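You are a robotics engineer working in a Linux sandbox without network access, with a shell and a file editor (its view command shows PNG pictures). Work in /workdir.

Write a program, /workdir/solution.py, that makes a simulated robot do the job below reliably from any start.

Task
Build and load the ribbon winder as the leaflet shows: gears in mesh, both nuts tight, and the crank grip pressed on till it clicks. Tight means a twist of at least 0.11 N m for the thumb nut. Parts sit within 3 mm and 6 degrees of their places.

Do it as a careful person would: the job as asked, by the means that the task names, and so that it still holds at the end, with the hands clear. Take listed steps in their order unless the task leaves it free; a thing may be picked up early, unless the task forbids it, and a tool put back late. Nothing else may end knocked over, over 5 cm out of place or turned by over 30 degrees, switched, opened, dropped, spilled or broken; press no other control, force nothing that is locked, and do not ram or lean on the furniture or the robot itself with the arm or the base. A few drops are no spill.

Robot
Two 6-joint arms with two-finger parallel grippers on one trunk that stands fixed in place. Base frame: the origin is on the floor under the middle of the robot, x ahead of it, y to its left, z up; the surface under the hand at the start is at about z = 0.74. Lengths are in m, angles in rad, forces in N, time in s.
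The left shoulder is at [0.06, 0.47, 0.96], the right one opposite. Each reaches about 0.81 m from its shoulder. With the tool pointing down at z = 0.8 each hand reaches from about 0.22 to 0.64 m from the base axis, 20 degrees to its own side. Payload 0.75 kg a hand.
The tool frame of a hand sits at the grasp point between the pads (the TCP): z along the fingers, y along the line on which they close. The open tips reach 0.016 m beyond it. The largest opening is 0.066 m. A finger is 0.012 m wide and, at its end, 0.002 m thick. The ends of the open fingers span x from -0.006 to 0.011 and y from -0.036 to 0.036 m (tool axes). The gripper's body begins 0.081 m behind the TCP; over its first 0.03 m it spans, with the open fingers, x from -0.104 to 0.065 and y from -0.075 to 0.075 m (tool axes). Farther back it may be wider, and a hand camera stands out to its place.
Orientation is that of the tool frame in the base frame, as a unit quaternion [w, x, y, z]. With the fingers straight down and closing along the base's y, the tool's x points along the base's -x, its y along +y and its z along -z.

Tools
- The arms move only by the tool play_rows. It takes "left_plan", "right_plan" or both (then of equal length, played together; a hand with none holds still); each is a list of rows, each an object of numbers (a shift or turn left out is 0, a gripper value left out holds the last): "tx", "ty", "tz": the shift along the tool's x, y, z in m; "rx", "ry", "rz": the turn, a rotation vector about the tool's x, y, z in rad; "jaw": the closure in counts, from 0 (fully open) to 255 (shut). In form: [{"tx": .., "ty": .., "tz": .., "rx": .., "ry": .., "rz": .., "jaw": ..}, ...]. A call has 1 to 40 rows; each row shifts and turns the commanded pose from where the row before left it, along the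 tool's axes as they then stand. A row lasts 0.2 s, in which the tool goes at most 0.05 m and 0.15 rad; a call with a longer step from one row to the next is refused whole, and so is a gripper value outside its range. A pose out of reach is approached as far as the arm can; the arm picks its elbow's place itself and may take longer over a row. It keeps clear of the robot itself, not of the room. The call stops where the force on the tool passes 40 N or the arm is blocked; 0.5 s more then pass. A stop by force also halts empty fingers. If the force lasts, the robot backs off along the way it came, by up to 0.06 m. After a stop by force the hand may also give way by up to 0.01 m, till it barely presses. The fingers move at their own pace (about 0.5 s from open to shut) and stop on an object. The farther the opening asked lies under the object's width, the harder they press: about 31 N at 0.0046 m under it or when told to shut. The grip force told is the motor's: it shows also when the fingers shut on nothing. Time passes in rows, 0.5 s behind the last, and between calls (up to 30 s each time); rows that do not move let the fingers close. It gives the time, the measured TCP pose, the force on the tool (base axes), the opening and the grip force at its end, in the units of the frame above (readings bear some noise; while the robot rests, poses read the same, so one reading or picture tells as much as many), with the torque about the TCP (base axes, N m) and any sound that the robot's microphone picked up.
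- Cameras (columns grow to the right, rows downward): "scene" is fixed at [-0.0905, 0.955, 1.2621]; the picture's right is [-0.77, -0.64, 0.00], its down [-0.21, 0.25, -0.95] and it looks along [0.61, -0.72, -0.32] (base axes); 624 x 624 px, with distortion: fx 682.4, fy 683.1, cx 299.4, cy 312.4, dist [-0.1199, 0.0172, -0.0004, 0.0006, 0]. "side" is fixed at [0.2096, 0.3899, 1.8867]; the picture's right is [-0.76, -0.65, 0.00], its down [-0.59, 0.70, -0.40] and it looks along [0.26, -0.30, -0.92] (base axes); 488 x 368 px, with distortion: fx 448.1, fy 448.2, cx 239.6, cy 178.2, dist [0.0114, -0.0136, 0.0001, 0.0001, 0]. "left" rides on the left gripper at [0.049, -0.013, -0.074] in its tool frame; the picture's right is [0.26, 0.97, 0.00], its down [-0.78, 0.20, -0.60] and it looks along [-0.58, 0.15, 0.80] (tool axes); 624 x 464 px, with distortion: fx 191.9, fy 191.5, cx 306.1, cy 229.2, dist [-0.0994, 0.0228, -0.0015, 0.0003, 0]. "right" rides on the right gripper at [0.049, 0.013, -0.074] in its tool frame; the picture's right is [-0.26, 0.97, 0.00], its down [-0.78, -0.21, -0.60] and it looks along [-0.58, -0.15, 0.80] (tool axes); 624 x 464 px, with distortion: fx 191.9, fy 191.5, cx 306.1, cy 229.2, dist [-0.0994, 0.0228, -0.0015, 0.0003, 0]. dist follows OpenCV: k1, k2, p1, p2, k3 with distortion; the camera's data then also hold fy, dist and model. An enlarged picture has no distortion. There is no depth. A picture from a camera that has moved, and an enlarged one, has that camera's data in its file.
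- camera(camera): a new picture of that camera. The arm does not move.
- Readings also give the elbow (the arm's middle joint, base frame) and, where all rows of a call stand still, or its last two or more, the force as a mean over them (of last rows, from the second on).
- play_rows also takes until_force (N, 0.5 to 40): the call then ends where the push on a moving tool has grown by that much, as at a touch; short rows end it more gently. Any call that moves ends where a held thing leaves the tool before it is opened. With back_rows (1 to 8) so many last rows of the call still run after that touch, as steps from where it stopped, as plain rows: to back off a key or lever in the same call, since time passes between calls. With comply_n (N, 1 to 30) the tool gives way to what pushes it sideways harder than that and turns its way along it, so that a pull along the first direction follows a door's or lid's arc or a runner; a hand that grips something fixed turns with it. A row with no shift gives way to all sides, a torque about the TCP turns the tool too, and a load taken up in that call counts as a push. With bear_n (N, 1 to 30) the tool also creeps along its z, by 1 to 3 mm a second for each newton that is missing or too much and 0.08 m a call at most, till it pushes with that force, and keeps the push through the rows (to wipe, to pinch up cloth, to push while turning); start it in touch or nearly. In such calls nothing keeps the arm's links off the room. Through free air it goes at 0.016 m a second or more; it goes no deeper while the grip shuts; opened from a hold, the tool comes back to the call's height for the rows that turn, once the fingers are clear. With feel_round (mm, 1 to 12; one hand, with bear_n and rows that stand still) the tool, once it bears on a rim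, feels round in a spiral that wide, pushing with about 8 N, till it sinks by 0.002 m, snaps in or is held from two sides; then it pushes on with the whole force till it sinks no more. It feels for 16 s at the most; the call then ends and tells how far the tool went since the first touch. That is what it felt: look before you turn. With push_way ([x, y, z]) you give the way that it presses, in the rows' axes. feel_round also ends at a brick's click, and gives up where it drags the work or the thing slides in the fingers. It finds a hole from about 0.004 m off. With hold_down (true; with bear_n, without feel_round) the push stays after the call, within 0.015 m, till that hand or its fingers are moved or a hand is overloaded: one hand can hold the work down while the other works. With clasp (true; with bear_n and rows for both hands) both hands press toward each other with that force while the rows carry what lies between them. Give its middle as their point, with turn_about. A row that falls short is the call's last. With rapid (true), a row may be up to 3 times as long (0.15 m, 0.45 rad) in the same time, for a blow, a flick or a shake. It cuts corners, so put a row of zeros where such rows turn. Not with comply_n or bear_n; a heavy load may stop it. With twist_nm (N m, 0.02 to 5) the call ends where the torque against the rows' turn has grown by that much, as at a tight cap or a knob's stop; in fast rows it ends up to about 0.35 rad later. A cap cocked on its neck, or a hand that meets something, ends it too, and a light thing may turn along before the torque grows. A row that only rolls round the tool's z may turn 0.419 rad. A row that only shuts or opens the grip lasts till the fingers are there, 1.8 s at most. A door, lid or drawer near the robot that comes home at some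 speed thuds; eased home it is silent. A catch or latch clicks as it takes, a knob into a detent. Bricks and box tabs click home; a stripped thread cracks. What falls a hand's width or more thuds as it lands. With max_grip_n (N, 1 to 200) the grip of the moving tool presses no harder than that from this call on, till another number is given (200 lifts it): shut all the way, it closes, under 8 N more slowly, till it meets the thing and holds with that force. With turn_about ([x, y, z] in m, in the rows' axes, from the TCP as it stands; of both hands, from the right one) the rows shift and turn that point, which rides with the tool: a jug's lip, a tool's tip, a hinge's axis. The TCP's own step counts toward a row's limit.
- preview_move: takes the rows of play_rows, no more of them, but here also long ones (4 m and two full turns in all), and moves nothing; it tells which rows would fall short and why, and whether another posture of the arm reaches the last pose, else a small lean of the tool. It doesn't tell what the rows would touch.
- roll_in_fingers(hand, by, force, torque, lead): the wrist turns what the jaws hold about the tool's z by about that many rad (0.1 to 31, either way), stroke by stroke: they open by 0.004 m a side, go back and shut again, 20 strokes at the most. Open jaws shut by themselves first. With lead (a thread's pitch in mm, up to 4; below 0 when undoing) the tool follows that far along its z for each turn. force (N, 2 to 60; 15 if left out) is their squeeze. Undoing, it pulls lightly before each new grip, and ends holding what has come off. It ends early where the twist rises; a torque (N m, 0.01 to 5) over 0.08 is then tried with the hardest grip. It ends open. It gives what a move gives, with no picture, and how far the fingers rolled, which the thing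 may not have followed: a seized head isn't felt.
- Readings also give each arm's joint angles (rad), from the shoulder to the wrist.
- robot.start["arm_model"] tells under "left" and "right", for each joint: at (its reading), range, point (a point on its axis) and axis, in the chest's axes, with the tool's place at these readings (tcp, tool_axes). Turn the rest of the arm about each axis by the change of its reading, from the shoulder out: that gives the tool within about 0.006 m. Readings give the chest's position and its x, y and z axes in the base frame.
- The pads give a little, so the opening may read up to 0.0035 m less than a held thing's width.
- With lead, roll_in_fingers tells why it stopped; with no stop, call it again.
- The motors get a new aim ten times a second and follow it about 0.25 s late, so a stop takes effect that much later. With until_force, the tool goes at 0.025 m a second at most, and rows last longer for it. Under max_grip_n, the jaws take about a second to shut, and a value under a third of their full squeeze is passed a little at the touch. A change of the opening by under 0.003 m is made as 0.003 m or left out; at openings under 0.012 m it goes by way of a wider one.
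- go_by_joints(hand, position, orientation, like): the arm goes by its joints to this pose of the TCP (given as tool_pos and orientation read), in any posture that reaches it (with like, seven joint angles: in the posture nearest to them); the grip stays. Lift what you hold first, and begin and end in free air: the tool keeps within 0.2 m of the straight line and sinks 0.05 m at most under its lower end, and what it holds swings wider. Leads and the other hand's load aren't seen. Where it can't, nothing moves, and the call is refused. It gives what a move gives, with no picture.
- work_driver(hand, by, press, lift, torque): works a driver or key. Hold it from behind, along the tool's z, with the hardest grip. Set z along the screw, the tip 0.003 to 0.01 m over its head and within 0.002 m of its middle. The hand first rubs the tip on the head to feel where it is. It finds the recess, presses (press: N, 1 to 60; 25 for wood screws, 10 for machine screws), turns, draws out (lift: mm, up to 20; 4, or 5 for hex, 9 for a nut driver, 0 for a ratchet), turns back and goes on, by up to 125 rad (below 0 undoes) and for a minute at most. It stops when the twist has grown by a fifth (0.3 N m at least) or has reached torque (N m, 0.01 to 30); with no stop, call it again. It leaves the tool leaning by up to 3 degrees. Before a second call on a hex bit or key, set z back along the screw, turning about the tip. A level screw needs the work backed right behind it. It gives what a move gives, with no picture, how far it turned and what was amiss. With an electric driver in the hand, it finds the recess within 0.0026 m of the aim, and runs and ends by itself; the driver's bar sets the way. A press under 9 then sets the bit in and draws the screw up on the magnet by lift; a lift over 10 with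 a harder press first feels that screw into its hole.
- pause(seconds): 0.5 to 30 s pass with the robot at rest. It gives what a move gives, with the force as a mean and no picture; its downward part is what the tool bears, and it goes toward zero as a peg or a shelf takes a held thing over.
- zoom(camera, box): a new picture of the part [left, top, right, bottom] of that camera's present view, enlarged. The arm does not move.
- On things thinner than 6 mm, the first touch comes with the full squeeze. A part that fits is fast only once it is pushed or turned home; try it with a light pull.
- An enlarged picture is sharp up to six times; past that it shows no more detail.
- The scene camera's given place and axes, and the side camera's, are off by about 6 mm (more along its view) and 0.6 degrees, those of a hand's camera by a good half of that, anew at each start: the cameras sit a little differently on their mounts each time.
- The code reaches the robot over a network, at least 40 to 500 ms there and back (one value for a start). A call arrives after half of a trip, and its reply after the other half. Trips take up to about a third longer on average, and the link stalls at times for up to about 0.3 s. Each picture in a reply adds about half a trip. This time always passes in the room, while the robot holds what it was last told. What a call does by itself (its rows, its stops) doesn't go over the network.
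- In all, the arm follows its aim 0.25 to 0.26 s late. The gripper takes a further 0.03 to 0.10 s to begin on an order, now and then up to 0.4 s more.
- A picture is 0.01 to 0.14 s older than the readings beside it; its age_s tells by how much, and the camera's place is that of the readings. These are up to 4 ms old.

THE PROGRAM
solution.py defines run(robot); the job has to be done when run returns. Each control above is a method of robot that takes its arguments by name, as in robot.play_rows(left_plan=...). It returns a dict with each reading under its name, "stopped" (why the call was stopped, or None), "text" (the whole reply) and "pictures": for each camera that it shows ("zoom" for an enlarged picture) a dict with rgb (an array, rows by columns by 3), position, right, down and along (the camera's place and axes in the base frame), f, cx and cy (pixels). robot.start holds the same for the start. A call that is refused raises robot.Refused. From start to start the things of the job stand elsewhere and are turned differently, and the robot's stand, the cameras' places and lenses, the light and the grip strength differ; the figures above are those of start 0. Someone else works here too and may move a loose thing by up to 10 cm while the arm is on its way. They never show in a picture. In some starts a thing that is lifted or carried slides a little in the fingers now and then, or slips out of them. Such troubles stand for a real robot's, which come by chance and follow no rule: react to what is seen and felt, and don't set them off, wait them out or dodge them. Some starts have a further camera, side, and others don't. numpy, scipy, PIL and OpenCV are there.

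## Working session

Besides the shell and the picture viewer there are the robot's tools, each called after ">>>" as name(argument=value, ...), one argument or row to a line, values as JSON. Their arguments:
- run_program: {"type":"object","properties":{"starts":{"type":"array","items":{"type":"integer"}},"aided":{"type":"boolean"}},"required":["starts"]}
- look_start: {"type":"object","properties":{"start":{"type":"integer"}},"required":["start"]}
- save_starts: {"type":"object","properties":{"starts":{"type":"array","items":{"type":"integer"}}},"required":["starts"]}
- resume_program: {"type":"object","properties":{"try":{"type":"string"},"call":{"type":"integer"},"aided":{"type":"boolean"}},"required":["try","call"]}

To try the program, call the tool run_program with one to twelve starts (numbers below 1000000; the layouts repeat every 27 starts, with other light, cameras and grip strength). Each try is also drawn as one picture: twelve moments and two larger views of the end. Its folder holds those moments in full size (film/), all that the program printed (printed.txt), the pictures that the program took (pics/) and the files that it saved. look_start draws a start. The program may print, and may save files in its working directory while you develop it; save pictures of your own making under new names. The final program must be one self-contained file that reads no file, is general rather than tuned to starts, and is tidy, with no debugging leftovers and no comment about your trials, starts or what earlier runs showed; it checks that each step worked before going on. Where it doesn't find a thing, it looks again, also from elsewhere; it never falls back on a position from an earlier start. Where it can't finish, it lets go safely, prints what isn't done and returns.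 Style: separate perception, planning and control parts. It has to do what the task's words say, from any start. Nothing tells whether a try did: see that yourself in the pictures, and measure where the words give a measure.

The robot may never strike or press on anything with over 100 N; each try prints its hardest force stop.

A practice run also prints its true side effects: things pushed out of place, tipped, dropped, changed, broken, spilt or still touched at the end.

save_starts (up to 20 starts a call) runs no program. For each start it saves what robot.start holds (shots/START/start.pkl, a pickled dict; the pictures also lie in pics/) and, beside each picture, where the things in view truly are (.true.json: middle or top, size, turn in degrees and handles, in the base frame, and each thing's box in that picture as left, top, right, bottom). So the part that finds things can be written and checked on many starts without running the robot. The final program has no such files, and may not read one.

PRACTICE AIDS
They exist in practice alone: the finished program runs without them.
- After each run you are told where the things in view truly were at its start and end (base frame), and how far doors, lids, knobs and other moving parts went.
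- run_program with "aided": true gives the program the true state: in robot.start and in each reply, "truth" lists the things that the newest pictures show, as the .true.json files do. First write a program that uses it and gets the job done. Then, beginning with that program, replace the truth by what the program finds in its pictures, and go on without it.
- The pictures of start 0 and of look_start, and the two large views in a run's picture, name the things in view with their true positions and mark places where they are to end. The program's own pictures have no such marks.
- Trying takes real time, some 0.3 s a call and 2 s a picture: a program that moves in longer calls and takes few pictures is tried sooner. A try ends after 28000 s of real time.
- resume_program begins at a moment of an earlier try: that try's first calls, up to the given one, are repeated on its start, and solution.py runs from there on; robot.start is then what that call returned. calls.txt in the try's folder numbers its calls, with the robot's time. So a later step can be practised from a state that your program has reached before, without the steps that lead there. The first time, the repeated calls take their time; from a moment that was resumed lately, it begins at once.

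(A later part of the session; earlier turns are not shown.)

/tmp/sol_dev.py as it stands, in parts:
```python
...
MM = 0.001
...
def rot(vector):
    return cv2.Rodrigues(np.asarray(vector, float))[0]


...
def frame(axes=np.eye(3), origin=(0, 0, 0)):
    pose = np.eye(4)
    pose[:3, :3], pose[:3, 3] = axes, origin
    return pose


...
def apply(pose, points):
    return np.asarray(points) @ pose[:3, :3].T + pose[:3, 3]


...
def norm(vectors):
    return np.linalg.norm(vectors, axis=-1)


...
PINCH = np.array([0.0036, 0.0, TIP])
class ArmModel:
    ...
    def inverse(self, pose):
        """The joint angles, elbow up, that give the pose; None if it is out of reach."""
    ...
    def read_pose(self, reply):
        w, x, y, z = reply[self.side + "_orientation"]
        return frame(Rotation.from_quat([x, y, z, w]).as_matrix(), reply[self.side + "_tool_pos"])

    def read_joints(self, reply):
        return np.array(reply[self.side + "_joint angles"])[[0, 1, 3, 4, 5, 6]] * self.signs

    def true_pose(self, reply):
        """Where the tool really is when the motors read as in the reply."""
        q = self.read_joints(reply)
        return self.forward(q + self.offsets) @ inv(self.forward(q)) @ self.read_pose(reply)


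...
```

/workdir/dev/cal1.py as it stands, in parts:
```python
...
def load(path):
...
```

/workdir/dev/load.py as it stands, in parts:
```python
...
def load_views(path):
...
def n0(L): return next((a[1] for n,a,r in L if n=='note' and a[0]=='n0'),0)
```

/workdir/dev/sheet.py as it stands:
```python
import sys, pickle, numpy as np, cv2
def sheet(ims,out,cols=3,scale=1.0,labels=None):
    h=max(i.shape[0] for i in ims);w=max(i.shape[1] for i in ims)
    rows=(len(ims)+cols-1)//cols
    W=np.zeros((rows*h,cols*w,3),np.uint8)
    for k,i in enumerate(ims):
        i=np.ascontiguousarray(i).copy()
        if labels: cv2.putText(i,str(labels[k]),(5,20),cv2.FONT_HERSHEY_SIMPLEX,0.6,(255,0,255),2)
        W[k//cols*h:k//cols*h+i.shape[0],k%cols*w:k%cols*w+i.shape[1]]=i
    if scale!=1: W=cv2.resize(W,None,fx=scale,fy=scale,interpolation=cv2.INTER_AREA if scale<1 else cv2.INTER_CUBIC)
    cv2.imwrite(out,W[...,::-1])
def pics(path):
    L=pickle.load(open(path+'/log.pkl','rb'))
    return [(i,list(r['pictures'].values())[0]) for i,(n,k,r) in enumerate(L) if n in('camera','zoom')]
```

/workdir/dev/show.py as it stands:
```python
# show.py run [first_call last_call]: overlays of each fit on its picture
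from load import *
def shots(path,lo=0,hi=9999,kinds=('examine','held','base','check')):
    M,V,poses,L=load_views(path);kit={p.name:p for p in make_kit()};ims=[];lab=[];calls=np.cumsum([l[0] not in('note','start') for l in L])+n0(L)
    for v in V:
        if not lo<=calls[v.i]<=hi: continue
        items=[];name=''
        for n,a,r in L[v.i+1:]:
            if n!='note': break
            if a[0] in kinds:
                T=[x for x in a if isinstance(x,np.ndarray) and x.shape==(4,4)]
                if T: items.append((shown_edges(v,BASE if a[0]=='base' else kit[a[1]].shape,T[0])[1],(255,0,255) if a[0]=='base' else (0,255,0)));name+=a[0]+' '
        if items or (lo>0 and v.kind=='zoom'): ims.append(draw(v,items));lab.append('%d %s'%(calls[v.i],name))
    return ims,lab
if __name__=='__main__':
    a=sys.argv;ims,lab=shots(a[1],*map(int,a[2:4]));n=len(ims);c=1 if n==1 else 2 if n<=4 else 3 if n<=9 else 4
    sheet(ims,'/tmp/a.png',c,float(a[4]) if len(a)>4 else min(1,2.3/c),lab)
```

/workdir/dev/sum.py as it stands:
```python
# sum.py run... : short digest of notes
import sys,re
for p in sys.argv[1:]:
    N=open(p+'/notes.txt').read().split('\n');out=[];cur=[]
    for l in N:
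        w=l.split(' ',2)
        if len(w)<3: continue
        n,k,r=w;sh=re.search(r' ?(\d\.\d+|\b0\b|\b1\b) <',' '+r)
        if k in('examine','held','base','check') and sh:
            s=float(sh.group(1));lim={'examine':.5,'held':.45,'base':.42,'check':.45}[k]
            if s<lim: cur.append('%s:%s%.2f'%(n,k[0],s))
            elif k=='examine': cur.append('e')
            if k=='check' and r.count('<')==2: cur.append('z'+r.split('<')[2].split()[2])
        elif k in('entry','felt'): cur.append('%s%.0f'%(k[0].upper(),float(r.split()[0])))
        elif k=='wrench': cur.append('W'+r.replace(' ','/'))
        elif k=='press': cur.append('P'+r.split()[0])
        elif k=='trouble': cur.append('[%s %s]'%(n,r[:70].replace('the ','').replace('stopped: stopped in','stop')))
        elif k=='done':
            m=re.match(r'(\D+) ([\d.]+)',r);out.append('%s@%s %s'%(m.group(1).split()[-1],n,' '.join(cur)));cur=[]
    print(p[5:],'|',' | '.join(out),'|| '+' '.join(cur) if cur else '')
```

```bash
cd /workdir && python dev/sum.py runs/038_*
```

```text
038_start10 | gear@88 65:e0.48 E-2 F-28 z-0.4 | gear@117 e E-3 F-13 z-0.0 | spindle@152 e E-8 z0.5 | core@188 e E-6 z-1.1 | flange@254 e [201 top flange was missed] 210:e0.04 e E-9 z1.5 | nut@337 e P3 E-6 W0.2409/11 z-0.8 | nut@422 e P3 E-8 W0.2128/11 z-1.2 | grip@493 e e E-1 F-11 P5 P0 P7 P0 P9 P0 | roll@527 e E-5 z-1.9 
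038_start16 | gear@85 e E-7 z0.8 | gear@112 e E-1 F-7 z-0.3 | spindle@145 e E0 F-36 z0.6 | core@176 e E-8 z0.0 | flange@212 e E-6 z-0.3 | nut@297 e P3 E-6 W0.2493/11 z-1.6 | nut@381 e P3 E-6 W0.2293/11 z-1.2 | grip@497 e e E-7 P5 P0 P7 P0 P9 P0 P11 P0 [444 crank grip does not click] 469:e0.43 E-7 P5 P0 P7 P0 P9 P0 | roll@528 e E-8 z-0.4 
038_start2 | gear@97 e E-1 F-10 z-0.4 | gear@187 100:e0.01 e E-2 F-10 z5.5 [151 small gear does not sit in its place] E-5 z-0.2 | spindle@227 e E-8 z0.5 | core@261 e E-6 z1.0 | flange@296 e E-6 z-1.0 | nut@405 e P3 E-6 [335 fingers lost spindle nut] [345 fingers lost spindle nut] W0.29/11 z-2.1 | nut@522 e e P3 E-6 P3 E-5 W0.2501/2 z-1.8 | grip@589 e e E-8 P5 P0 | roll@621 e E-6 z0.8 
038_start4 | gear@85 e E-5 z0.2 | gear@123 e E-1 F-7 z-1.3 | spindle@162 e E-7 z0.1 | core@195 e 176:h0.44 E-8 z-1.1 | flange@225 e E-7 z-0.8 | nut@305 e P3 E-7 W0.26/8 z-1.6 | nut@408 e e P3 E-7 W0.2699/7 z-1.4 || e [427 fingers did not get down to crank grip] 439:e0.00 e [457 crank grip lies where no hand can take it] e [471 crank grip lies where no hand can take it] e [485 crank grip lies where no hand can take it] e [499 crank grip lies where no hand can take it]
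038_start6 | gear@92 e E-7 z-0.5 | gear@120 e E-6 z0.8 | spindle@161 e E-2 F-20 z0.1 | core@195 e E-7 z-0.4 | flange@231 e E-7 z-0.6 | nut@384 e [244 spindle nut was missed] 251:e0.22 e e P3 E-2 P3 E-2 W0.09163/11 W0.2702/1 z-2.2 | nut@504 e P3 E-6 [424 fingers lost crank nut] [449 fingers lost crank nut] [474 fingers lost crank nut] W0.2385/11 z-0.9 | grip@570 e e E-7 P5 P0 P7 P0 P9 P0 | roll@604 e E-11 z-0.3 
038_start7 | gear@108 61:e0.08 e E-7 z-0.2 | gear@176 e E-2 F-12 z4.0 [140 small gear does not sit in its place] E-6 z0.1 | spindle@212 e E-7 z0.1 | core@242 e E-9 z-0.2 | flange@276 e E-8 z-0.1 | nut@357 e P3 E-6 W0.2702/9 z-1.9 | nut@485 e [371 crank nut was missed] e e e P3 E-5 W0.2014/11 z0.4 | grip@572 e E0 F-11 P5 P0 P7 P0 P9 P0 P11 P0 [528 crank grip does not click] e E-8 P5 P0 | roll@602 e E-8 z-0.4 
```

```bash
cd /workdir && awk '$1>=408' runs/038_start4/notes.txt | cut -c1-220; cat dev/trace.py; sed -n 1,60p src/50_plan.py
```

```text
408 base 0.58 <392.2 -29.8 736.8 y-176 l0.7> (-0.4 0.1 0.1|-1.5 -0.4 -0.3)
408 check crank nut 0.7 <320.8 -33.8 773.7 y-176 l0.5> <-0.5 -0.3 -1.4 y-0 l0.2>
408 done crank nut 821.1 (0.322, -0.035, 0.784, 122.0, 0) (0.4, -0.032, 0.823, -44.0, 0)
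408 state crank_nut
411 base 0.6 <391.6 -30.0 737.2 y-177 l0.5> (-0.0 -0.3 -0.4|-0.6 -0.2 0.4)
413 base 0.65 <392.9 -29.9 737.0 y-177 l0.5> (-0.1 -0.1 0.2|1.2 0.1 -0.2)
413 check large gear <320.7 -34.2 750.3 y-65 l0.5>
416 examine crank grip 0.73 <623.4 -89.2 742.0 y144 l87.8>
424 take crank grip (-0.5 -0.0 0.4|-1.2 -1.3 -2.3) 0.014 0.03 <639.5 -64.1 755.5 y-120 l137.4>
427 trouble the fingers did not get down to the crank grip
431 base 0.69 <393.0 -30.4 738.0 y-177 l0.4>
434 base 0.58 <392.7 -29.8 737.1 y-177 l0.2> (0.2 -0.3 -0.0|-0.4 0.6 -0.9)
436 base 0.64 <392.7 -30.1 737.7 y-176 l0.5> (-0.6 -0.0 0.1|0.0 -0.3 0.6)
436 check large gear <320.4 -34.4 750.8 y-64 l0.5>
439 examine crank grip 0 <637.8 -68.9 743.0 y0 l0.0>
457 examine crank grip 0.79 <655.6 18.7 744.5 y-2 l89.5>
457 trouble the crank grip lies where no hand can take it
462 base 0.71 <392.8 -30.3 738.2 y-177 l0.4>
465 base 0.56 <391.4 -29.7 737.1 y-177 l0.4> (-0.1 0.1 -0.1|-1.4 0.5 -1.1)
467 base 0.67 <392.5 -30.1 737.1 y-177 l0.7> (-0.5 -0.1 0.2|1.1 -0.3 0.0)
467 check large gear <320.3 -34.4 750.6 y-65 l0.7>
471 examine crank grip 0.82 <656.1 19.2 744.2 y177 l89.1>
471 trouble the crank grip lies where no hand can take it
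476 base 0.69 <392.8 -30.4 738.2 y-177 l0.4>
479 base 0.57 <392.3 -29.9 737.3 y-177 l0.1> (0.0 -0.3 -0.0|-0.5 0.5 -1.0)
481 base 0.68 <392.7 -30.0 737.2 y-177 l0.5> (-0.5 0.1 0.0|0.5 -0.1 -0.1)
481 check large gear <320.5 -34.2 750.5 y-65 l0.5>
485 examine crank grip 0.81 <655.7 19.2 744.0 y177 l88.8>
485 trouble the crank grip lies where no hand can take it
490 base 0.69 <393.1 -30.0 738.1 y-177 l0.4>
493 base 0.59 <392.7 -29.6 737.2 y-177 l0.2> (0.1 -0.3 -0.0|-0.4 0.4 -0.9)
495 base 0.66 <392.4 -30.0 737.2 y-177 l0.5> (-0.6 0.1 0.1|-0.2 -0.4 0.0)
495 check large gear <320.2 -34.3 750.5 y-65 l0.5>
499 examine crank grip 0.81 <655.9 19.1 744.2 y-9 l88.8>
499 trouble the crank grip lies where no hand can take it
from load import *
M,V,poses,L=load_views(sys.argv[1]);lo,hi=map(int,sys.argv[2:4]);n=n0(L);h=sys.argv[4];name=sys.argv[5] if len(sys.argv)>5 else None
for nm,a,r in L:
    if nm in('note','start'): continue
    n+=1
    if lo<=n<=hi and 'time_s' in r:
        t=[(*x['centre'],x.get('yaw'),x.get('tilt')) for x in r.get('truth',[]) if x['name']==name];T=M[h].true_pose(r)
        print(n,nm[:5],r['time_s'],np.round(apply(T,PINCH)/MM,1),'%.1f'%(np.arccos(-T[2,2])/DEG),r[h+'_finger_gap'],r[h+'_gripper_force'],r[h+'_wrist_force'],*t,r['stopped'] or '')

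# ======================================================================================
# Planning
# ======================================================================================

MARGINS = (0.012, 0.006, 0.003, 0.0015)
OPENING = 0.016
RELEASE = 0.008
UPRIGHT_REACH = 0.565
TRUNK_FRONT = 0.165
SPARE_PINCHES = {NUT: [(24.5, 8.5), (24.5, 11)], GRIP: [(12.4, 23), (13, 10)], SMALL_GEAR: [(38, 4)],
                 SPINDLE: [(57, 23.5)], FLANGE: [(57, 1.5)]}
SPINS = [frame(rz(angle)) for angle in np.arange(-180, 180, 12) * DEG]


def hand_pose(point, yaw, tilt=0.0):
    """The tool with its fingertips about the point, tilted outward along the heading."""
    axes = rz(yaw) @ ry(np.pi - tilt)
    return frame(axes, np.asarray(point) - axes @ PINCH)


def between(start, end, share):
    return twisted(start, twist_between(start, end) * share)


@functools.cache
def gripper_skin(millimetres):
    """Points all over the gripper at that opening, in the tool frame."""
    fingers = [hull.skin(step) for hull, step in zip(finger_hulls(millimetres * MM), (1.5 * MM, 4 * MM) * 2)]
    return np.vstack(fingers + [hull.skin(5 * MM) for hull in BODY_HULLS]).astype(np.float32)


class Room:
    """Tells how near a pose brings the gripper, coming from above, to what a relief holds."""

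    def __init__(self, relief, margins=MARGINS):
        self.relief, self.top = relief, relief.heights.max()
        self.grown = {margin: cv2.dilate(relief.heights, disc(margin, MAP_STEP)) for margin in margins}

    def clearance(self, pose, gap, load=np.zeros((0, 3)), headroom=1.2 * MM):
        points = apply(pose, np.vstack([gripper_skin(round(min(gap, FULL_GAP) / MM)), load]))
        points = points[points[:, 2] < self.top + headroom]
        cells = self.relief.cells(points)
        return next((margin for margin, heights in self.grown.items()
                     if (points[:, 2] > heights[cells] + headroom).all()), 0)


def strain(model, pose, lift=0.07):
    """How awkward the arm's posture is at the pose and above it; infinite where it can't get there."""
    if apply(pose, BODY_HULLS[0].corners)[:, 0].min() < TRUNK_FRONT:
        return np.inf
    worst = 0
    for height in (0, lift):
        q = model.inverse(raised(pose, height))
        if q is None or (abs(q - model.offsets - USED_RANGE.mean(1)) > np.ptp(USED_RANGE, axis=1) / 2).any():
            return np.inf
        worst = max(worst, 8 * max(0, 0.95 - q[2]) ** 2 + 0.15 * q[5] ** 2 + 0.5 * q[3] ** 2 + 4 * max(0, 0.5 - q[4])
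                    + 20 * max(0, q[1] - 1.12))
    return worst
```

```bash
cd /workdir && python dev/trace.py runs/038_start4 414 460 right 'crank grip' | cut -c1-200; cat dev/multi.py; python dev/multi.py 038_start4:416:439:457 0.8
```

```text
414 play_ 835.0 [318.4 -36.3 806.6] 0.6 0.0659 0.0 [-3.0, -3.9, -2.3] (0.637, -0.075, 0.747, 152.0, 89) 
415 play_ 841.1 [631.5 -71.8 771.3] 37.6 0.0659 0.1 [-5.1, -2.8, -0.6] (0.637, -0.075, 0.747, 152.0, 89) 
417 play_ 846.8 [631.9 -71.4 772.1] 37.7 0.03 0.1 [5.7, 3.4, -0.5] (0.637, -0.075, 0.747, 152.0, 89) 
418 play_ 849.6 [644.9 -54.6 758.4] 42.7 0.03 0.1 [-9.8, -5.3, 1.0] (0.637, -0.075, 0.747, 152.0, 89) 
419 play_ 851.1 [645.8 -54.8 758.2] 43.1 0.03 0.0 [7.0, 3.6, -1.5] (0.637, -0.075, 0.747, 152.0, 89) 
420 play_ 852.8 [644.3 -58.2 753.3] 42.5 0.03 0.1 [-5.1, -2.2, -1.3] (0.637, -0.075, 0.747, 152.0, 89) 
421 play_ 854.7 [645.9 -57.7 756.1] 42.9 0.03 0.0 [0.2, 0.4, -1.8] (0.637, -0.075, 0.747, 152.0, 89) 
422 play_ 857.1 [645.8 -57.5 744.6] 42.8 0.03 0.1 [-9.3, -5.0, 0.4] (0.637, -0.075, 0.747, 152.0, 89) 
423 play_ 858.6 [647.4 -58.  745.1] 42.8 0.03 0.1 [-9.2, -6.0, 2.3] (0.637, -0.075, 0.747, 152.0, 89) 
424 play_ 860.2 [646.8 -57.1 743.6] 43.0 0.03 0.2 [-7.0, -3.5, 2.3] (0.637, -0.075, 0.747, 152.0, 89) 
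425 play_ 861.9 [647.1 -57.5 744. ] 43.0 0.03 0.0 [4.3, 2.5, -1.0] (0.637, -0.075, 0.747, 152.0, 89) 
426 play_ 863.9 [646.9 -56.9 743.7] 43.2 0.03 0.1 [0.6, 1.4, -0.7] (0.637, -0.075, 0.747, 152.0, 89) 
427 play_ 865.8 [648.5 -56.  746. ] 43.3 0.03 0.1 [-13.0, -6.5, 3.0] (0.637, -0.075, 0.747, 152.0, 89) 
428 play_ 867.4 [648.6 -56.  746.2] 43.3 0.0459 0.1 [1.6, 1.0, -0.5] (0.637, -0.075, 0.747, 152.0, 89) 
429 play_ 871.8 [648.6 -55.1 853.2] 43.1 0.0459 0.1 [6.7, 3.8, -1.0] (0.637, -0.075, 0.747, 152.0, 89) 
430 play_ 875.0 [392.4 -36.6 868.9] 15.5 0.0459 0.1 [-0.2, 0.7, -0.9] (0.637, -0.075, 0.747, 152.0, 89) 
432 play_ 877.7 [392.2 -36.4 869.3] 15.6 0.0659 0.2 [-0.6, 0.4, -1.6] (0.637, -0.075, 0.747, 152.0, 89) 
433 play_ 880.9 [321.3 -39.1 806.9] 0.7 0.0659 0.1 [-0.3, 1.4, -0.8] (0.637, -0.075, 0.747, 152.0, 89) 
435 play_ 887.4 [320.2 -35.6 803.9] 0.2 0.0659 0.1 [1.6, 2.3, -1.1] (0.637, -0.075, 0.747, 152.0, 89) 
437 play_ 894.0 [320.5 -36.  804.3] 0.2 0.0659 0.1 [0.6, 1.5, -1.5] (0.637, -0.075, 0.747, 152.0, 89) 
438 play_ 900.0 [645.5 -54.6 768.2] 42.4 0.0659 0.0 [3.8, 0.3, -0.6] (0.655, -0.008, 0.747, 175.0, 89) 
440 play_ 903.8 [643.5 -52.  893.8] 42.0 0.0659 0.0 [0.6, -0.2, -1.0] (0.655, -0.008, 0.747, 175.0, 89) 
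442 play_ 908.0 [ 420.5 -332.4  987.1] 26.6 0.0659 0.0 [2.0, 0.2, 2.3] (0.655, -0.008, 0.747, 175.0, 89) 
444 play_ 910.8 [ 517.8 -376.2  939. ] 23.5 0.0659 0.0 [-0.1, 0.5, -1.5] (0.655, -0.008, 0.747, 175.0, 89) 
446 play_ 915.3 [ 497.8 -380.3  957.6] 9.3 0.0659 0.0 [-2.7, -0.3, -1.0] (0.655, -0.008, 0.747, 175.0, 89) 
448 play_ 921.6 [ 502.2 -171.3  962.7] 5.9 0.0659 0.1 [-0.7, -1.2, -0.4] (0.655, -0.008, 0.747, 175.0, 89) 
450 play_ 925.9 [ 447.9 -100.5  952.6] 25.7 0.0659 0.1 [2.7, 0.9, -0.3] (0.655, -0.008, 0.747, 175.0, 89) 
452 play_ 929.2 [ 360.  -123.2  957. ] 9.7 0.0659 0.1 [6.2, 6.6, 2.3] (0.655, -0.008, 0.747, 175.0, 89) 
454 play_ 938.6 [ 305.6 -452.1 1000.4] 0.7 0.0659 0.1 [3.7, 0.5, 1.1] (0.655, -0.008, 0.747, 175.0, 89) 
455 play_ 939.7 [ 305.3 -452.2 1000.2] 0.7 0.0659 0.1 [3.8, 0.8, 1.4] (0.655, -0.008, 0.747, 175.0, 89) 
456 play_ 945.0 [ 304.4 -452.3  999.6] 0.6 0.0659 0.0 [1.9, 0.9, 0.7] (0.655, -0.008, 0.747, 175.0, 89) 
458 play_ 950.1 [ 304.  -452.2  999.3] 0.7 0.0659 0.1 [2.2, -0.1, 0.1] (0.655, -0.008, 0.747, 175.0, 89) 
459 play_ 953.3 [ 303.8 -452.2  999.4] 0.7 0.0659 0.0 [2.1, 0.5, 0.2] (0.655, -0.008, 0.747, 175.0, 89) 
460 play_ 958.5 [ 303.6 -452.2  999.3] 0.7 0.0659 0.0 [0.9, 0.5, -0.1] (0.655, -0.008, 0.747, 175.0, 89) 
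# multi.py run:lo:hi ... [scale]
from show import *
I=[];Lb=[];sc=0.62
for a in sys.argv[1:]:
    if ':' not in a: sc=float(a);continue
    r,lo,hi=a.split(':');ims,lab=shots('runs/'+r,int(lo),int(hi));I+=ims;Lb+=[r[4:]+' '+l for l in lab]
n=len(I);sheet(I,'/tmp/a.png',1 if n==1 else 2 if n<=4 else 3 if n<=9 else 4,sc,Lb)Traceback (most recent call last):
  File "/workdir/dev/multi.py", line 6, in <module>
    r,lo,hi=a.split(':');ims,lab=shots('runs/'+r,int(lo),int(hi));I+=ims;Lb+=[r[4:]+' '+l for l in lab]
    ^^^^^^^
ValueError: too many values to unpack (expected 3)
```

```bash
cd /workdir && cat src/10_arm.py dev/plans.py
```

```text
# ======================================================================================
# Model of an arm and its gripper
# ======================================================================================

UPPER_ARM = np.array([0.06, 0.0, 0.3])
FOREARM = 0.3
HAND = 0.1997
JOINT_AXES = (2, 1, 1, 2, 1, 2)
USED_RANGE = np.array([[-2.82, 2.82], [-1.62, 1.2], [0.38, 2.92], [-2.82, 2.82], [0.15, 2.02], [-2.82, 2.82]])
FULL_GAP = 0.066
FULL_SQUEEZE = 200
TIP = 0.016
PINCH = np.array([0.0036, 0.0, TIP])


class ArmModel:
    """Kinematics of one arm, with the joint offsets and the camera mount found by calibration."""

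    def __init__(self, side, start):
        self.side = side
        self.signs = np.array([-1, 1, 1, -1, 1, -1]) if side == "left" else np.ones(6)
        self.shoulder = np.add(start["chest position"], start["arm_model"][side]["point"][1])
        picture = start["pictures"][side]
        axes = Rotation.from_matrix(np.transpose([picture[key] for key in ("right", "down", "along")]))
        self.given_mount = inv(self.read_pose(start)) @ frame(axes.as_matrix(), picture["position"])
        self.errors = np.zeros(12)
        self.tint = np.zeros(2)

    @property
    def offsets(self):
        return self.errors[:6]

    @property
    def mount(self):
        return twisted(self.given_mount, self.errors[6:])

    def links(self, q):
        steps = (frame(rz(q[0]), self.shoulder), frame(ry(q[1])), frame(ry(q[2]), UPPER_ARM),
                 frame(rz(q[3]), FOREARM * UP), frame(ry(q[4])), frame(rz(q[5]), HAND * UP))
        return list(itertools.accumulate(steps, np.matmul))

    def forward(self, q):
        return self.links(q)[-1]

    def screws(self, q, point):
        """The twist about the point that each joint gives, as the columns of a matrix."""
        return np.array([np.r_[link[:3, axis], np.cross(link[:3, axis], point - link[:3, 3])]
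                         for link, axis in zip(self.links(q), JOINT_AXES)]).T

    def inverse(self, pose):
        """The joint angles, elbow up, that give the pose; None if it is out of reach."""
        wrist = pose[:3, 3] - HAND * pose[:3, 2] - self.shoulder
        upper, crook = norm(UPPER_ARM), np.arctan2(UPPER_ARM[0], UPPER_ARM[2])
        cosine = (wrist @ wrist - upper ** 2 - FOREARM ** 2) / (2 * upper * FOREARM)
        if abs(cosine) > 1:
            return None
        bend = np.arccos(cosine)
        waist = bearing(wrist)
        shoulder = (np.arctan2(norm(wrist[:2]), wrist[2]) - crook
                    - np.arctan2(FOREARM * np.sin(bend), upper + FOREARM * cosine))
        rest = (rz(waist) @ ry(shoulder + bend + crook)).T @ pose[:3, :3]
        return np.array([waist, shoulder, bend + crook, bearing(rest[:, 2]), lean_of(rest),
                         np.arctan2(rest[2, 1], -rest[2, 0])])

    def read_pose(self, reply):
        w, x, y, z = reply[self.side + "_orientation"]
        return frame(Rotation.from_quat([x, y, z, w]).as_matrix(), reply[self.side + "_tool_pos"])

    def read_joints(self, reply):
        return np.array(reply[self.side + "_joint angles"])[[0, 1, 3, 4, 5, 6]] * self.signs

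    def true_pose(self, reply):
        """Where the tool really is when the motors read as in the reply."""
        q = self.read_joints(reply)
        return self.forward(q + self.offsets) @ inv(self.forward(q)) @ self.read_pose(reply)


def finger_ridges(back, gap, sign):
    """The four corners of a finger's section, so far behind its tip, in the tool frame."""
    low, high = -1.28 * MM - 0.358 * back, 8.58 * MM + 0.199 * back
    inner, outer = gap / 2 - 0.07 * MM + 0.1 * back, gap / 2 + 1.82 * MM + 0.443 * back
    return np.array([[x, sign * y, TIP - back] for x, y in
                     ((low, inner), (high, inner), (high, outer), (low, outer))])


class Hull:
    """A convex body between two four-cornered sections."""

    def __init__(self, front, back):
        self.corners = np.vstack([front, back])
        faces = [front, back] + [np.array([front[i - 1], front[i], back[i]]) for i in range(4)]
        normals = unit(np.array([np.cross(face[1] - face[0], face[2] - face[0]) for face in faces]))
        anchors = np.array([face[0] for face in faces])
        self.normals = normals * np.sign(np.sum(normals * (anchors - self.corners.mean(0)), 1))[:, None]
        self.levels = np.sum(self.normals * anchors, 1)

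    @classmethod
    def box(cls, xs, ys, zs):
        ring = ((xs[0], ys[0]), (xs[1], ys[0]), (xs[1], ys[1]), (xs[0], ys[1]))
        return cls(*(np.array([[x, y, z] for x, y in ring]) for z in zs))

    def skin(self, step):
        """Points all over the body's faces."""
        def spread(start, end):
            return np.linspace(start, end, int(np.max(norm(end - start)) / step) + 2).reshape(-1, 3)
        front, back = self.corners[:4], self.corners[4:]
        faces = [(front[i - 1], front[i], back[i - 1], back[i]) for i in range(4)] + [(*front[:2], *front[:1:-1])]
        return np.vstack([spread(*np.split(spread(np.array([a, c]), np.array([b, d])).reshape(-1, 2, 3), 2, 1))
                          for a, b, c, d in faces])

    def entry(self, eye, rays, margin):
        """How far each ray goes till it meets the body; infinite if it misses."""
        rate = rays @ self.normals.T
        with np.errstate(divide="ignore", invalid="ignore"):
            reach = (self.levels + margin - self.normals @ eye) / rate
        near, far = np.where(rate < 0, reach, 0).max(-1), np.where(rate >= 0, reach, np.inf).min(-1)
        return np.where(near < far, near, np.inf)


def finger_hulls(gap):
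    hulls = []
    for sign in (1, -1):
        hulls.append(Hull(finger_ridges(0, gap, sign), finger_ridges(0.06, gap, sign)))
        knuckle = [finger_ridges(back, gap, sign) for back in (0.045, 0.097)]
        knuckle[0][1:3, 0] += 0.002
        knuckle[1][1:3, 0] += 0.006
        hulls.append(Hull(*knuckle))
    return hulls


BODY_HULLS = [Hull.box((-0.107, 0.068), (-0.078, 0.078), (-0.14, -0.078)),
              Hull.box((0.03, 0.068), (-0.032, 0.032), (-0.09, -0.068))]

from surv import *
S=pickle.load(open('/tmp/scenes.pkl','rb'))
st=pickle.load(open('shots/0/start.pkl','rb'));M=[ArmModel(h,st) for h in SIDES]
def scene(k):
    poses,base,P=S[k];sc=Scene(poses[:2],base)
    for p,T in zip(sc.parts,P): p.pose=T
    if not base_in_reach(M,sc.base,.02): sc.base=plan_drag(sc,M)[-1]
    for p in sc.parts[:5]: p.pose,p.mounted=sc.seat(p),True
    return sc
def ds(m,p):
    if m is None: return 'NONE'
    T=m.take.pose;d=twist_between(p.pose,T@inv(m.take.grasp))
    return '%s t%.0f s%.0f w%.0f o%.0f c%.1f>%s'%(m.take.model.side[0],np.arccos(-T[2,2])/DEG,np.arcsin(T[2,1])/DEG,m.take.width/MM,m.take.opening/MM,m.cost,'l%.0f'%(lean_of(m.goal)/DEG) if m.staging else 'seat')
def chain(sc,p):
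    out=[];t0=time.time()
    for i in range(5):
        m=plan_fetch(sc,M,p);out.append(ds(m,p))
        if m is None or not m.staging: break
        p.pose=m.goal if lean_of(m.goal)>85*DEG else sc.ground().resting(p.shape,shift(*m.goal[:3,3]))
    return ' ; '.join(out)+' %.0fs'%(time.time()-t0)
if __name__=='__main__':
    K=pickle.load(open('/tmp/gripcases.pkl','rb'))
    for path,n,v,sc,p,a,t in K:
        if n in(432,412):
            old=sc.parts;sc.parts=make_kit()
            for q,o in zip(sc.parts,old): q.pose,q.mounted=o.pose,o.mounted
            p=sc.parts[7];p.pose=fit_silhouette(v,sc,p,apply(a[3],p.middle),.02)[0];print(path,chain(sc,p))
    for path,n,v,sc,p,a,t in pickle.load(open('/tmp/cases.pkl','rb')):
        if (path[4:],n) in(('start7',347),('start6',333)):
            old=sc.parts;i=old.index(p);sc.parts=make_kit()
            for q,o in zip(sc.parts,old): q.pose,q.mounted=o.pose,o.mounted
            p=sc.parts[i];p.pose=fit_part([v],sc,p,apply(a[3],p.middle),.009,.6)[0];print(path,chain(sc,p))
    for xy in((.676,-.114),):
        for az in range(0,360,30):
            sc=scene(3);p=sc.parts[7];p.pose=sc.ground().resting(GRIP,frame(rz(az*DEG)@ry(89*DEG),(*xy,.75))@shift(*-p.middle));print(xy,az,'z%.0f'%(p.centre[2]/MM),chain(sc,p))
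```

```bash
cd /workdir && cat > dev/jumps.py <<'E'
import pickle,glob,sys,numpy as np
seen=set()
for p in sorted(glob.glob('runs/*/log.pkl')):
    try: L=pickle.load(open(p,'rb'))
    except Exception: continue
    last={}
    n=0
    for nm,a,r in L:
        if nm=='note': continue
        n+=nm!='start'
        if 'truth' not in r: continue
        names=[t['name'] for t in r['truth']]
        tools=[np.array(r[h+'_tool_pos']) for h in('left','right') if h+'_tool_pos' in r]
        cur={}
        for t in r['truth']:
            if 'centre' in t: cur.setdefault(t['name'],[]).append(np.array(t['centre']))
        for k,cs in cur.items():
            if k in last and (k!='thumb nut' or len(cs)==len(last[k])==2):
                for c in cs:
                    o=min(last[k],key=lambda o:np.linalg.norm(o-c))
                    if k=='thumb nut':
                        others=[x for x in last[k] if min(np.linalg.norm(x-y) for y in cs)>.004]
                        if not others or min(np.linalg.norm(c-x) for x in last[k])<.004: continue
                        o=others[0]
                    d=np.linalg.norm(o-c)
                    if .012<d<.13 and abs(o[2]-c[2])<.016 and c[2]<.79 and k!='winder base' and (not tools or min(r[h+'_gripper_force'] for h in('left','right'))<1 and max(r[h+'_gripper_force'] for h in('left','right'))<1):
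                        key=(p.split('_')[1],k,tuple(c))
                        if key not in seen:
                            seen.add(key)
                            f=lambda c:min(np.hypot(c[0]-.06,c[1]-s) for s in(-.47,.47))
                            print(p[5:-8],n,k,o,c,'d%.3f reach %.3f>%.3f axis %.3f'%(d,f(o),f(c),np.hypot(*c[:2])))
            last[k]=cs
E
python dev/jumps.py 2>&1 | tail -50
```

```text
008_start1 42 empty core [0.532 0.243 0.766] [0.474 0.27  0.767] d0.064 reach 0.524>0.460 axis 0.546
008_start4 49 top flange [0.62  0.345 0.76 ] [0.628 0.284 0.76 ] d0.062 reach 0.574>0.598 axis 0.689
034_start0 59 large gear [ 0.601 -0.212  0.766] [ 0.537 -0.234  0.766] d0.068 reach 0.599>0.532 axis 0.586
035_start4 110 geared spindle [0.568 0.232 0.785] [0.644 0.24  0.785] d0.076 reach 0.561>0.628 axis 0.687
035_start5 72 large gear [ 0.613 -0.305  0.766] [ 0.559 -0.334  0.766] d0.061 reach 0.577>0.517 axis 0.651
036_start2 89 thumb nut [ 0.409 -0.037  0.77 ] [ 0.41  -0.036  0.757] d0.013 reach 0.556>0.558 axis 0.412
038_start10 193 top flange [0.591 0.341 0.76 ] [0.572 0.252 0.76 ] d0.091 reach 0.546>0.556 axis 0.625
038_start2 99 small gear [ 0.551 -0.308  0.763] [ 0.62  -0.274  0.763] d0.077 reach 0.517>0.593 axis 0.678
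038_start4 438 crank grip [ 0.637 -0.075  0.747] [ 0.655 -0.008  0.747] d0.069 reach 0.699>0.753 axis 0.655
038_start6 234 thumb nut [ 0.716 -0.331  0.747] [ 0.758 -0.4    0.747] d0.081 reach 0.671>0.702 axis 0.857
038_start7 60 large gear [ 0.613 -0.283  0.766] [ 0.591 -0.218  0.766] d0.069 reach 0.584>0.588 axis 0.630
```

```bash
cd /workdir && cat dev/load.py && cat > dev/jt.py <<'E'
from load import *
M,V,poses,L=load_views(sys.argv[1]);lo,hi=map(int,sys.argv[2:4]);n=n0(L);h=sys.argv[4];m=M[h];cmd=None
for nm,a,r in L:
    if nm=='note': continue
    if nm=='start': cmd=m.read_pose(r);continue
    n+=1
    if nm=='play_rows' and h+'_plan' in a:
        mx=[]
        for row in a[h+'_plan']:
            cmd=cmd@frame(rot([row.get(k,0) for k in('rx','ry','rz')]),[row.get(k,0) for k in('tx','ty','tz')]);mx.append(cmd)
        if r['stopped'] or 'out of reach' in r['text'] or 'bear_n' in a: cmd=m.read_pose(r)
        if lo<=n<=hi:
            q=m.read_joints(r);f=lambda T:np.round(1000*(m.inverse(T)-q)).astype(int) if m.inverse(T) is not None else None
            print(n,np.round(q,3),'peak',f(mx[-2]) if len(mx)>1 else '','end',f(cmd),np.round(apply(m.true_pose(r),PINCH)/MM,1))
E
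python dev/jt.py runs/038_start4 418 428 right; python dev/multi.py 038_start4:416:416 038_start4:439:439 038_start4:471:471 0.8
```

```text
import sys,glob,pickle,time; sys.path.insert(0,'/workdir/dev')
from sheet import sheet
def source(upto=99): return ''.join(open(f).read() for f in sorted(glob.glob('/workdir/src/*.py')) if int(f.split('/')[-1][:2])<=upto)
open('/tmp/sol_dev.py','w').write(source()); sys.path.insert(0,'/tmp')
import sol_dev; sol_dev.note=lambda *a:None
from sol_dev import *
np.set_printoptions(suppress=True,linewidth=190,precision=2)
def load_survey(path):
    L=pickle.load(open(path+'/log.pkl','rb'));S=L[0][2];M={h:ArmModel(h,S) for h in SIDES};V=[];F={};th={};last=S
    for n,a,r in L:
        if r and 'time_s' in r: last=r
        if r and 'truth' in r: 
            c={}
            for t in r['truth']: c.setdefault(t['name'],[]).append(t)
            for k in c:
                if len(c[k])>=len(th.get(k,[])): th[k]=c[k]
        if n=='camera': V.append(View(r['pictures'][a['camera']],M[a['camera']],last))
        if n=='zoom' and a['camera'] not in F: F[a['camera']]=View(r['pictures']['zoom'],M[a['camera']],last)
    return M,V,F,th
def draw(v,items,scale=1,mask=False):
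    im=np.clip(v.image,0,255).astype(np.uint8)
    if mask:
        g=np.dstack(np.meshgrid(np.arange(v.size[0]*1.),np.arange(v.size[1]*1.)));im[~v.clear(g,5),2]+=70
    im=cv2.resize(im,None,fx=scale,fy=scale,interpolation=cv2.INTER_CUBIC)
    for px,col in items:
        for u in px: cv2.circle(im,tuple(np.round(((u+.5)*scale-.5)*8).astype(int).tolist()),6,col,-1,cv2.LINE_AA,3)
    return im
def calib(p):
    M,V,F,th=load_survey(p);ok=[calibrate_mount(F[h]) for h in M]
    for v in V: v.update()
    for h in M: balance_white(M[h],[v for v in V if v.model is M[h]])
    return M,V,F,th,calibrate_arms(list(M.values()),list(F.values()),V),ok
def plot(series,w=760,h=160):
    im=np.full((h,w,3),255,np.uint8);lo=min(np.min(s) for s in series)-1;hi=max(np.max(s) for s in series)+1
    for g in np.arange(np.ceil(lo/10)*10,hi,10): y=int((hi-g)/(hi-lo)*h);cv2.line(im,(0,y),(w,y),(220,220,220));cv2.putText(im,'%d'%g,(0,y),0,.35,(0,0,0))
    for s,c in zip(series,((0,0,255),(255,0,0),(0,160,0))):
        P=np.c_[np.linspace(20,w-5,len(s)),(hi-np.array(s))/(hi-lo)*h].astype(np.int32);cv2.polylines(im,[P],False,c,1,cv2.LINE_AA)
        for p in P: cv2.circle(im,tuple(p.tolist()),2,c,-1)
    return im
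def load_views(path):
    "all views of a run with the logged calibration; each has .tag (last note) and .i"
    L=[l for l in pickle.load(open(path+'/log.pkl','rb')) if l[0]!='note' or isinstance(l[1][0],str)];S=L[0][2];M={h:ArmModel(h,S) for h in SIDES};last=S;V=[];tag=None;poses=None
    for n,a,r in L:
        if n=='note' and a[0]=='cal':
            poses=a[2]
            for h in M: M[h].errors,M[h].tint=a[1][h]
    for i,(n,a,r) in enumerate(L):
        if n=='note': tag=a
        elif 'time_s' in r: last=r
        if n in('camera','zoom') and a['camera'] in M:
            v=View(list(r['pictures'].values())[0],M[a['camera']],last);v.tag=tag;v.i=i;v.kind=n;V.append(v)
    return M,V,poses,L
def n0(L): return next((a[1] for n,a,r in L if n=='note' and a[0]=='n0'),0)
418 [ 0.55  1.15  0.79  0.4   0.53 -0.72] peak [ -2 -15  42   4 -43   0] end [ -4 -35  47   1 -38   3] [644.9 -54.6 758.4]
419 [ 0.55  1.15  0.8   0.41  0.51 -0.73] peak [ -8 -55  52  -3 -34   8] end [ -6 -35  47  -6 -29  11] [645.8 -54.8 758.2]
420 [ 0.55  1.15  0.81  0.41  0.51 -0.73] peak [ -6 -57  46 -11 -35  13] end [ -4 -36  39  -8 -30  11] [644.3 -58.2 753.3]
421 [ 0.54  1.15  0.81  0.41  0.51 -0.73] peak [ -4 -58  37 -19 -34  19] end [ -2 -37  43 -16 -29  15] [645.9 -57.7 756.1]
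422 [ 0.55  1.17  0.79  0.42  0.5  -0.74] peak [ -1 -13  38 -18 -35  11] end [ -4 -35  44 -13 -30  15] [645.8 -57.5 744.6]
423 [ 0.55  1.17  0.79  0.4   0.5  -0.73] peak [ -4 -12  55   2 -37  -2] end [ -4 -34  49   7 -32  -6] [647.4 -58.  745.1]
424 [ 0.55  1.18  0.79  0.41  0.5  -0.73] peak [ -6 -15  59   1 -38  -6] end [ -4 -37  52  -3 -33  -4] [646.8 -57.1 743.6]
425 [ 0.55  1.18  0.79  0.41  0.5  -0.74] peak [ -6 -59  61   0 -40  -1] end [ -4 -37  54  -4 -35   2] [647.1 -57.5 744. ]
426 [ 0.54  1.18  0.79  0.43  0.49 -0.75] peak [  0  -9  54 -21 -38  12] end [ -2 -31  46 -16 -33  15] [646.9 -56.9 743.7]
427 [ 0.55  1.18  0.77  0.42  0.5  -0.75] peak [ -2  -8  68  -9 -48  10] end [ -4 -30  61  -5 -43   7] [648.5 -56.  746. ]
428 [ 0.55  1.18  0.77  0.42  0.5  -0.75] peak  end [ -4 -30  61  -5 -43   9] [648.6 -56.  746.2]
```

View /tmp/a.png

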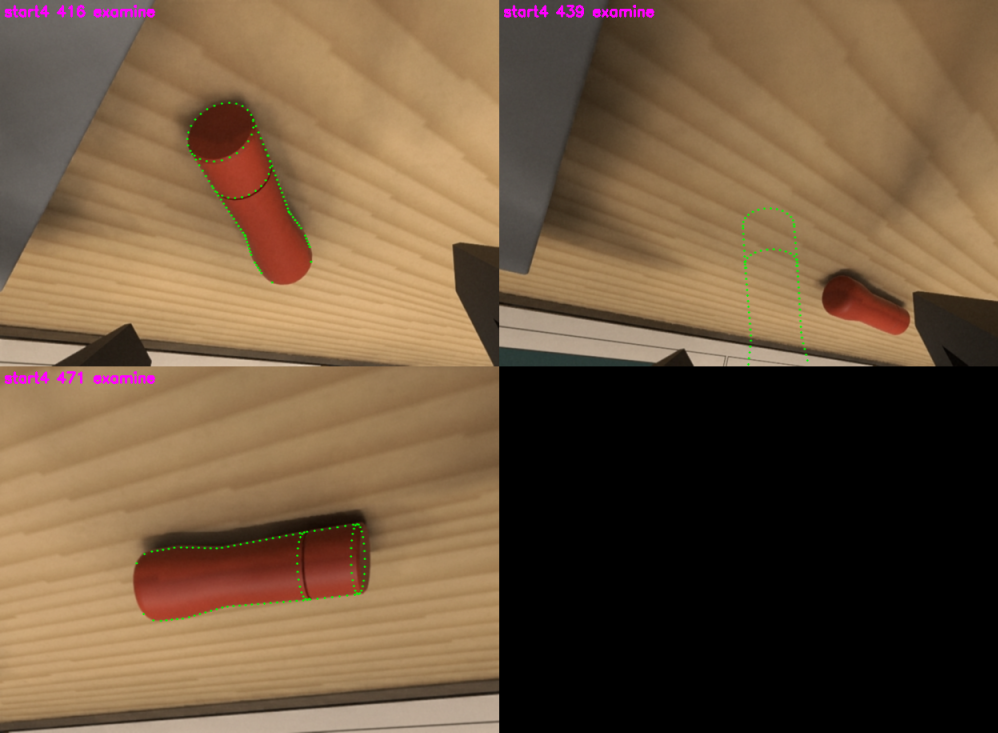

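```bash
cd /workdir && awk '$1>=305 && $1<=405' runs/038_start2/notes.txt | cut -c1-170; python dev/trace.py runs/038_start2 322 350 right 'thumb nut' | cut -c1-200
```

```text
306 take spindle nut (0.4 -0.2 -0.0|0.5 0.6 -0.8) 0.0245 0.0405 <568.8 -256.1 772.7 y-156 l179.9>
309 gap 0.0235
312 held spindle nut 0.69 <358.7 -36.9 845.0 y28 l0.9>
313 base 0.69 <363.7 -38.6 740.7 y-8 l0.4> (-0.4 -0.1 0.0|1.0 -2.2 -2.0)
316 held spindle nut 0.71 <357.2 -37.8 834.7 y-180 l2.8>
316 base 0.57 <365.6 -37.8 740.5 y-8 l0.8> (-0.3 -0.5 0.4|1.9 0.7 -0.2)
321 offer [-0.4 -1.9 2.6]
323 press 3 (-0.6 0.1 0.0|-0.3 -0.9 -1.3) [-0.8 -0.6 10.2] 
323 entry -5.775 [-0.8 -0.6 10.2]
325 pull (-0.9 0.4 0.3|-1.8 -2.9 0.5) [-5.7 -9.3 -12.7]
331 stroke -1.503 0.001552 [2.5 1.9 1.2] [15.1 -7.4 5.3]
335 trouble the fingers lost the spindle nut
339 base 0.65 <355.1 -36.9 740.6 y-8 l0.1>
345 trouble the fingers lost the spindle nut
349 base 0.66 <354.8 -36.5 740.7 y-8 l0.1>
356 stroke 2.592 0.03997 [0.2 -2.4 -0.2] [0.1 -1.1 8.0]
361 stroke 2.597 0.04896 [-3.8 -9.1 -1.1] [-0.1 -1.7 6.4]
366 stroke 2.591 0.00987 [3.7 3.9 -0.4] [-0.5 0.1 5.5]
371 stroke 2.594 0.05031 [-2.3 -3.5 -4.1] [-0.5 -0.4 6.3]
376 stroke 2.582 0.01987 [1.7 0.3 -0.5] [-0.3 0.1 5.7]
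381 stroke 2.579 0.03 [0.6 -0.3 0.5] [-0.2 -0.3 4.7]
386 stroke 1.72 -0.02728 [-3.8 -0.3 -0.4] [-4.7 2.5 1.9]
402 wrench 0.29 11
405 base 0.65 <354.6 -37.9 740.8 y-8 l0.5> (-0.3 0.4 0.1|-0.1 -1.4 0.1)
405 check spindle nut 0.67 <349.2 -36.8 815.2 y-8 l0.3> <0.0 0.0 -2.1 y-0 l0.2>
405 done spindle nut 729.6 (0.537, -0.41, 0.747, 39.0, 0) (0.349, -0.032, 0.823, 116.0, 0)
405 state spindle_nut
322 play_ 581.1 [361.5 -33.7 826.7] 0.8 0.0235 32.6 [-1.2, -1.4, -1.0] (0.537, -0.41, 0.747, 39.0, 0) (0.357, -0.031, 0.832, 117.0, 1) 
323 play_ 587.1 [362.7 -35.5 822.3] 1.3 0.0235 31.9 [-0.8, -0.6, 10.2] (0.537, -0.41, 0.747, 39.0, 0) (0.359, -0.033, 0.827, 116.0, 0) 
324 play_ 590.4 [358.8 -33.  820.9] 1.2 0.0235 31.8 [-2.3, -1.2, 3.6] (0.537, -0.41, 0.747, 39.0, 0) (0.359, -0.033, 0.827, 179.0, 0) 
325 play_ 592.3 [356.8 -36.2 821.3] 2.1 0.0235 31.9 [-5.7, -9.3, -12.7] (0.537, -0.41, 0.747, 39.0, 0) (0.357, -0.036, 0.827, 179.0, 0) 
326 play_ 594.1 [357.1 -36.  821.2] 2.1 0.0235 31.3 [-1.8, -3.1, 4.6] (0.537, -0.41, 0.747, 39.0, 0) (0.357, -0.036, 0.827, 179.0, 0) 
327 play_ 595.0 [359.5 -31.7 821. ] 1.1 0.0345 0.0 [-0.3, -0.5, -0.7] (0.537, -0.41, 0.747, 39.0, 0) (0.357, -0.036, 0.827, 179.0, 0) 
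328 play_ 598.2 [363.4 -33.3 823.7] 1.1 0.0345 0.0 [-0.4, 0.8, 0.6] (0.537, -0.41, 0.747, 39.0, 0) (0.357, -0.036, 0.827, -108.0, 0) 
329 play_ 600.0 [363.4 -33.2 822.4] 0.3 0.0345 0.0 [3.2, 5.6, -1.1] (0.537, -0.41, 0.747, 39.0, 0) (0.357, -0.036, 0.827, -108.0, 0) 
330 play_ 600.9 [366.6 -36.3 822.5] 0.7 0.0221 32.3 [4.0, 3.8, 0.1] (0.537, -0.41, 0.747, 39.0, 0) (0.357, -0.036, 0.827, -103.0, 0) 
331 play_ 602.8 [375.8 -47.7 822.6] 1.3 0.0 22.9 [2.5, 1.9, 1.2] (0.537, -0.41, 0.747, 39.0, 0) (0.355, -0.034, 0.827, -118.0, 0) stopped in row 3 (right hand): the held thing left the tool; the comma
332 play_ 603.7 [376.4 -48.  822.6] 1.4 0.034 0.0 [0.6, 0.8, 0.2] (0.537, -0.41, 0.747, 39.0, 0) (0.355, -0.034, 0.827, -127.0, 0) 
333 play_ 605.1 [377.5 -55.8 827.6] 2.1 0.0334 0.0 [-0.1, -8.8, 6.4] (0.537, -0.41, 0.747, 39.0, 0) (0.357, -0.02, 0.833, -93.0, 9) 
334 play_ 608.2 [383.1 -56.8 825.9] 2.3 0.032 0.1 [15.6, 0.1, 4.1] (0.537, -0.41, 0.747, 39.0, 0) (0.355, -0.034, 0.827, -35.0, 0) 
335 play_ 609.2 [368.7 -45.3 825.7] 1.2 0.0 25.4 [8.5, 2.0, 1.8] (0.537, -0.41, 0.747, 39.0, 0) (0.355, -0.033, 0.827, -31.0, 0) 
336 play_ 610.1 [372.5 -47.6 825.8] 1.5 0.0147 0.0 [12.3, 3.9, 1.9] (0.537, -0.41, 0.747, 39.0, 0) (0.351, -0.031, 0.827, -31.0, 0) 
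337 play_ 612.5 [354.4 -35.3 860. ] 0.7 0.0161 0.0 [-0.3, -0.3, -0.8] (0.537, -0.41, 0.747, 39.0, 0) (0.349, -0.031, 0.827, -32.0, 0) 
338 play_ 614.3 [347.2 -27.2 869.5] 1.5 0.0161 0.2 [0.0, -0.1, 0.0] (0.537, -0.41, 0.747, 39.0, 0) (0.349, -0.031, 0.827, -32.0, 0) 
340 play_ 616.6 [347.3 -27.1 870. ] 1.5 0.04 0.0 [0.0, -3.5, -1.4] (0.537, -0.41, 0.747, 39.0, 0) (0.349, -0.031, 0.827, -32.0, 0) 
341 play_ 618.0 [341.2 -29.5 854.2] 1.0 0.04 0.1 [5.0, 7.2, 0.5] (0.537, -0.41, 0.747, 39.0, 0) (0.349, -0.031, 0.827, -32.0, 0) 
342 play_ 618.9 [340.1 -29.3 854.3] 0.9 0.034 0.0 [-1.6, -3.2, -1.9] (0.537, -0.41, 0.747, 39.0, 0) (0.349, -0.031, 0.827, -32.0, 0) 
343 play_ 620.9 [344.3 -24.7 854.5] 0.8 0.034 0.0 [0.1, -0.8, -0.1] (0.537, -0.41, 0.747, 39.0, 0) (0.349, -0.031, 0.827, -32.0, 0) 
344 play_ 624.5 [345.3 -28.5 833.4] 0.4 0.0345 1.7 [2.2, 0.4, 9.3] (0.537, -0.41, 0.747, 39.0, 0) (0.349, -0.031, 0.827, -30.0, 0) 
345 play_ 625.5 [345.8 -27.5 833.5] 0.7 0.0 24.5 [0.3, 0.5, 1.1] (0.537, -0.41, 0.747, 39.0, 0) (0.349, -0.031, 0.827, -30.0, 0) 
346 play_ 626.5 [344.8 -26.5 833.6] 0.8 0.0161 0.1 [-1.1, -2.0, 0.9] (0.537, -0.41, 0.747, 39.0, 0) (0.349, -0.031, 0.827, -26.0, 0) 
347 play_ 628.6 [338.5 -22.2 857.3] 1.2 0.0161 0.1 [-1.6, -2.7, -0.5] (0.537, -0.41, 0.747, 39.0, 0) (0.349, -0.031, 0.827, -26.0, 0) 
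348 play_ 634.5 [348.9 -33.4 866.1] 0.7 0.0161 0.1 [-2.0, -2.8, -1.9] (0.537, -0.41, 0.747, 39.0, 0) (0.349, -0.031, 0.827, -26.0, 0) 
350 play_ 636.6 [348.2 -32.6 866.6] 0.9 0.04 0.0 [1.5, 0.9, -0.9] (0.537, -0.41, 0.747, 39.0, 0) (0.349, -0.031, 0.827, -26.0, 0) 
```

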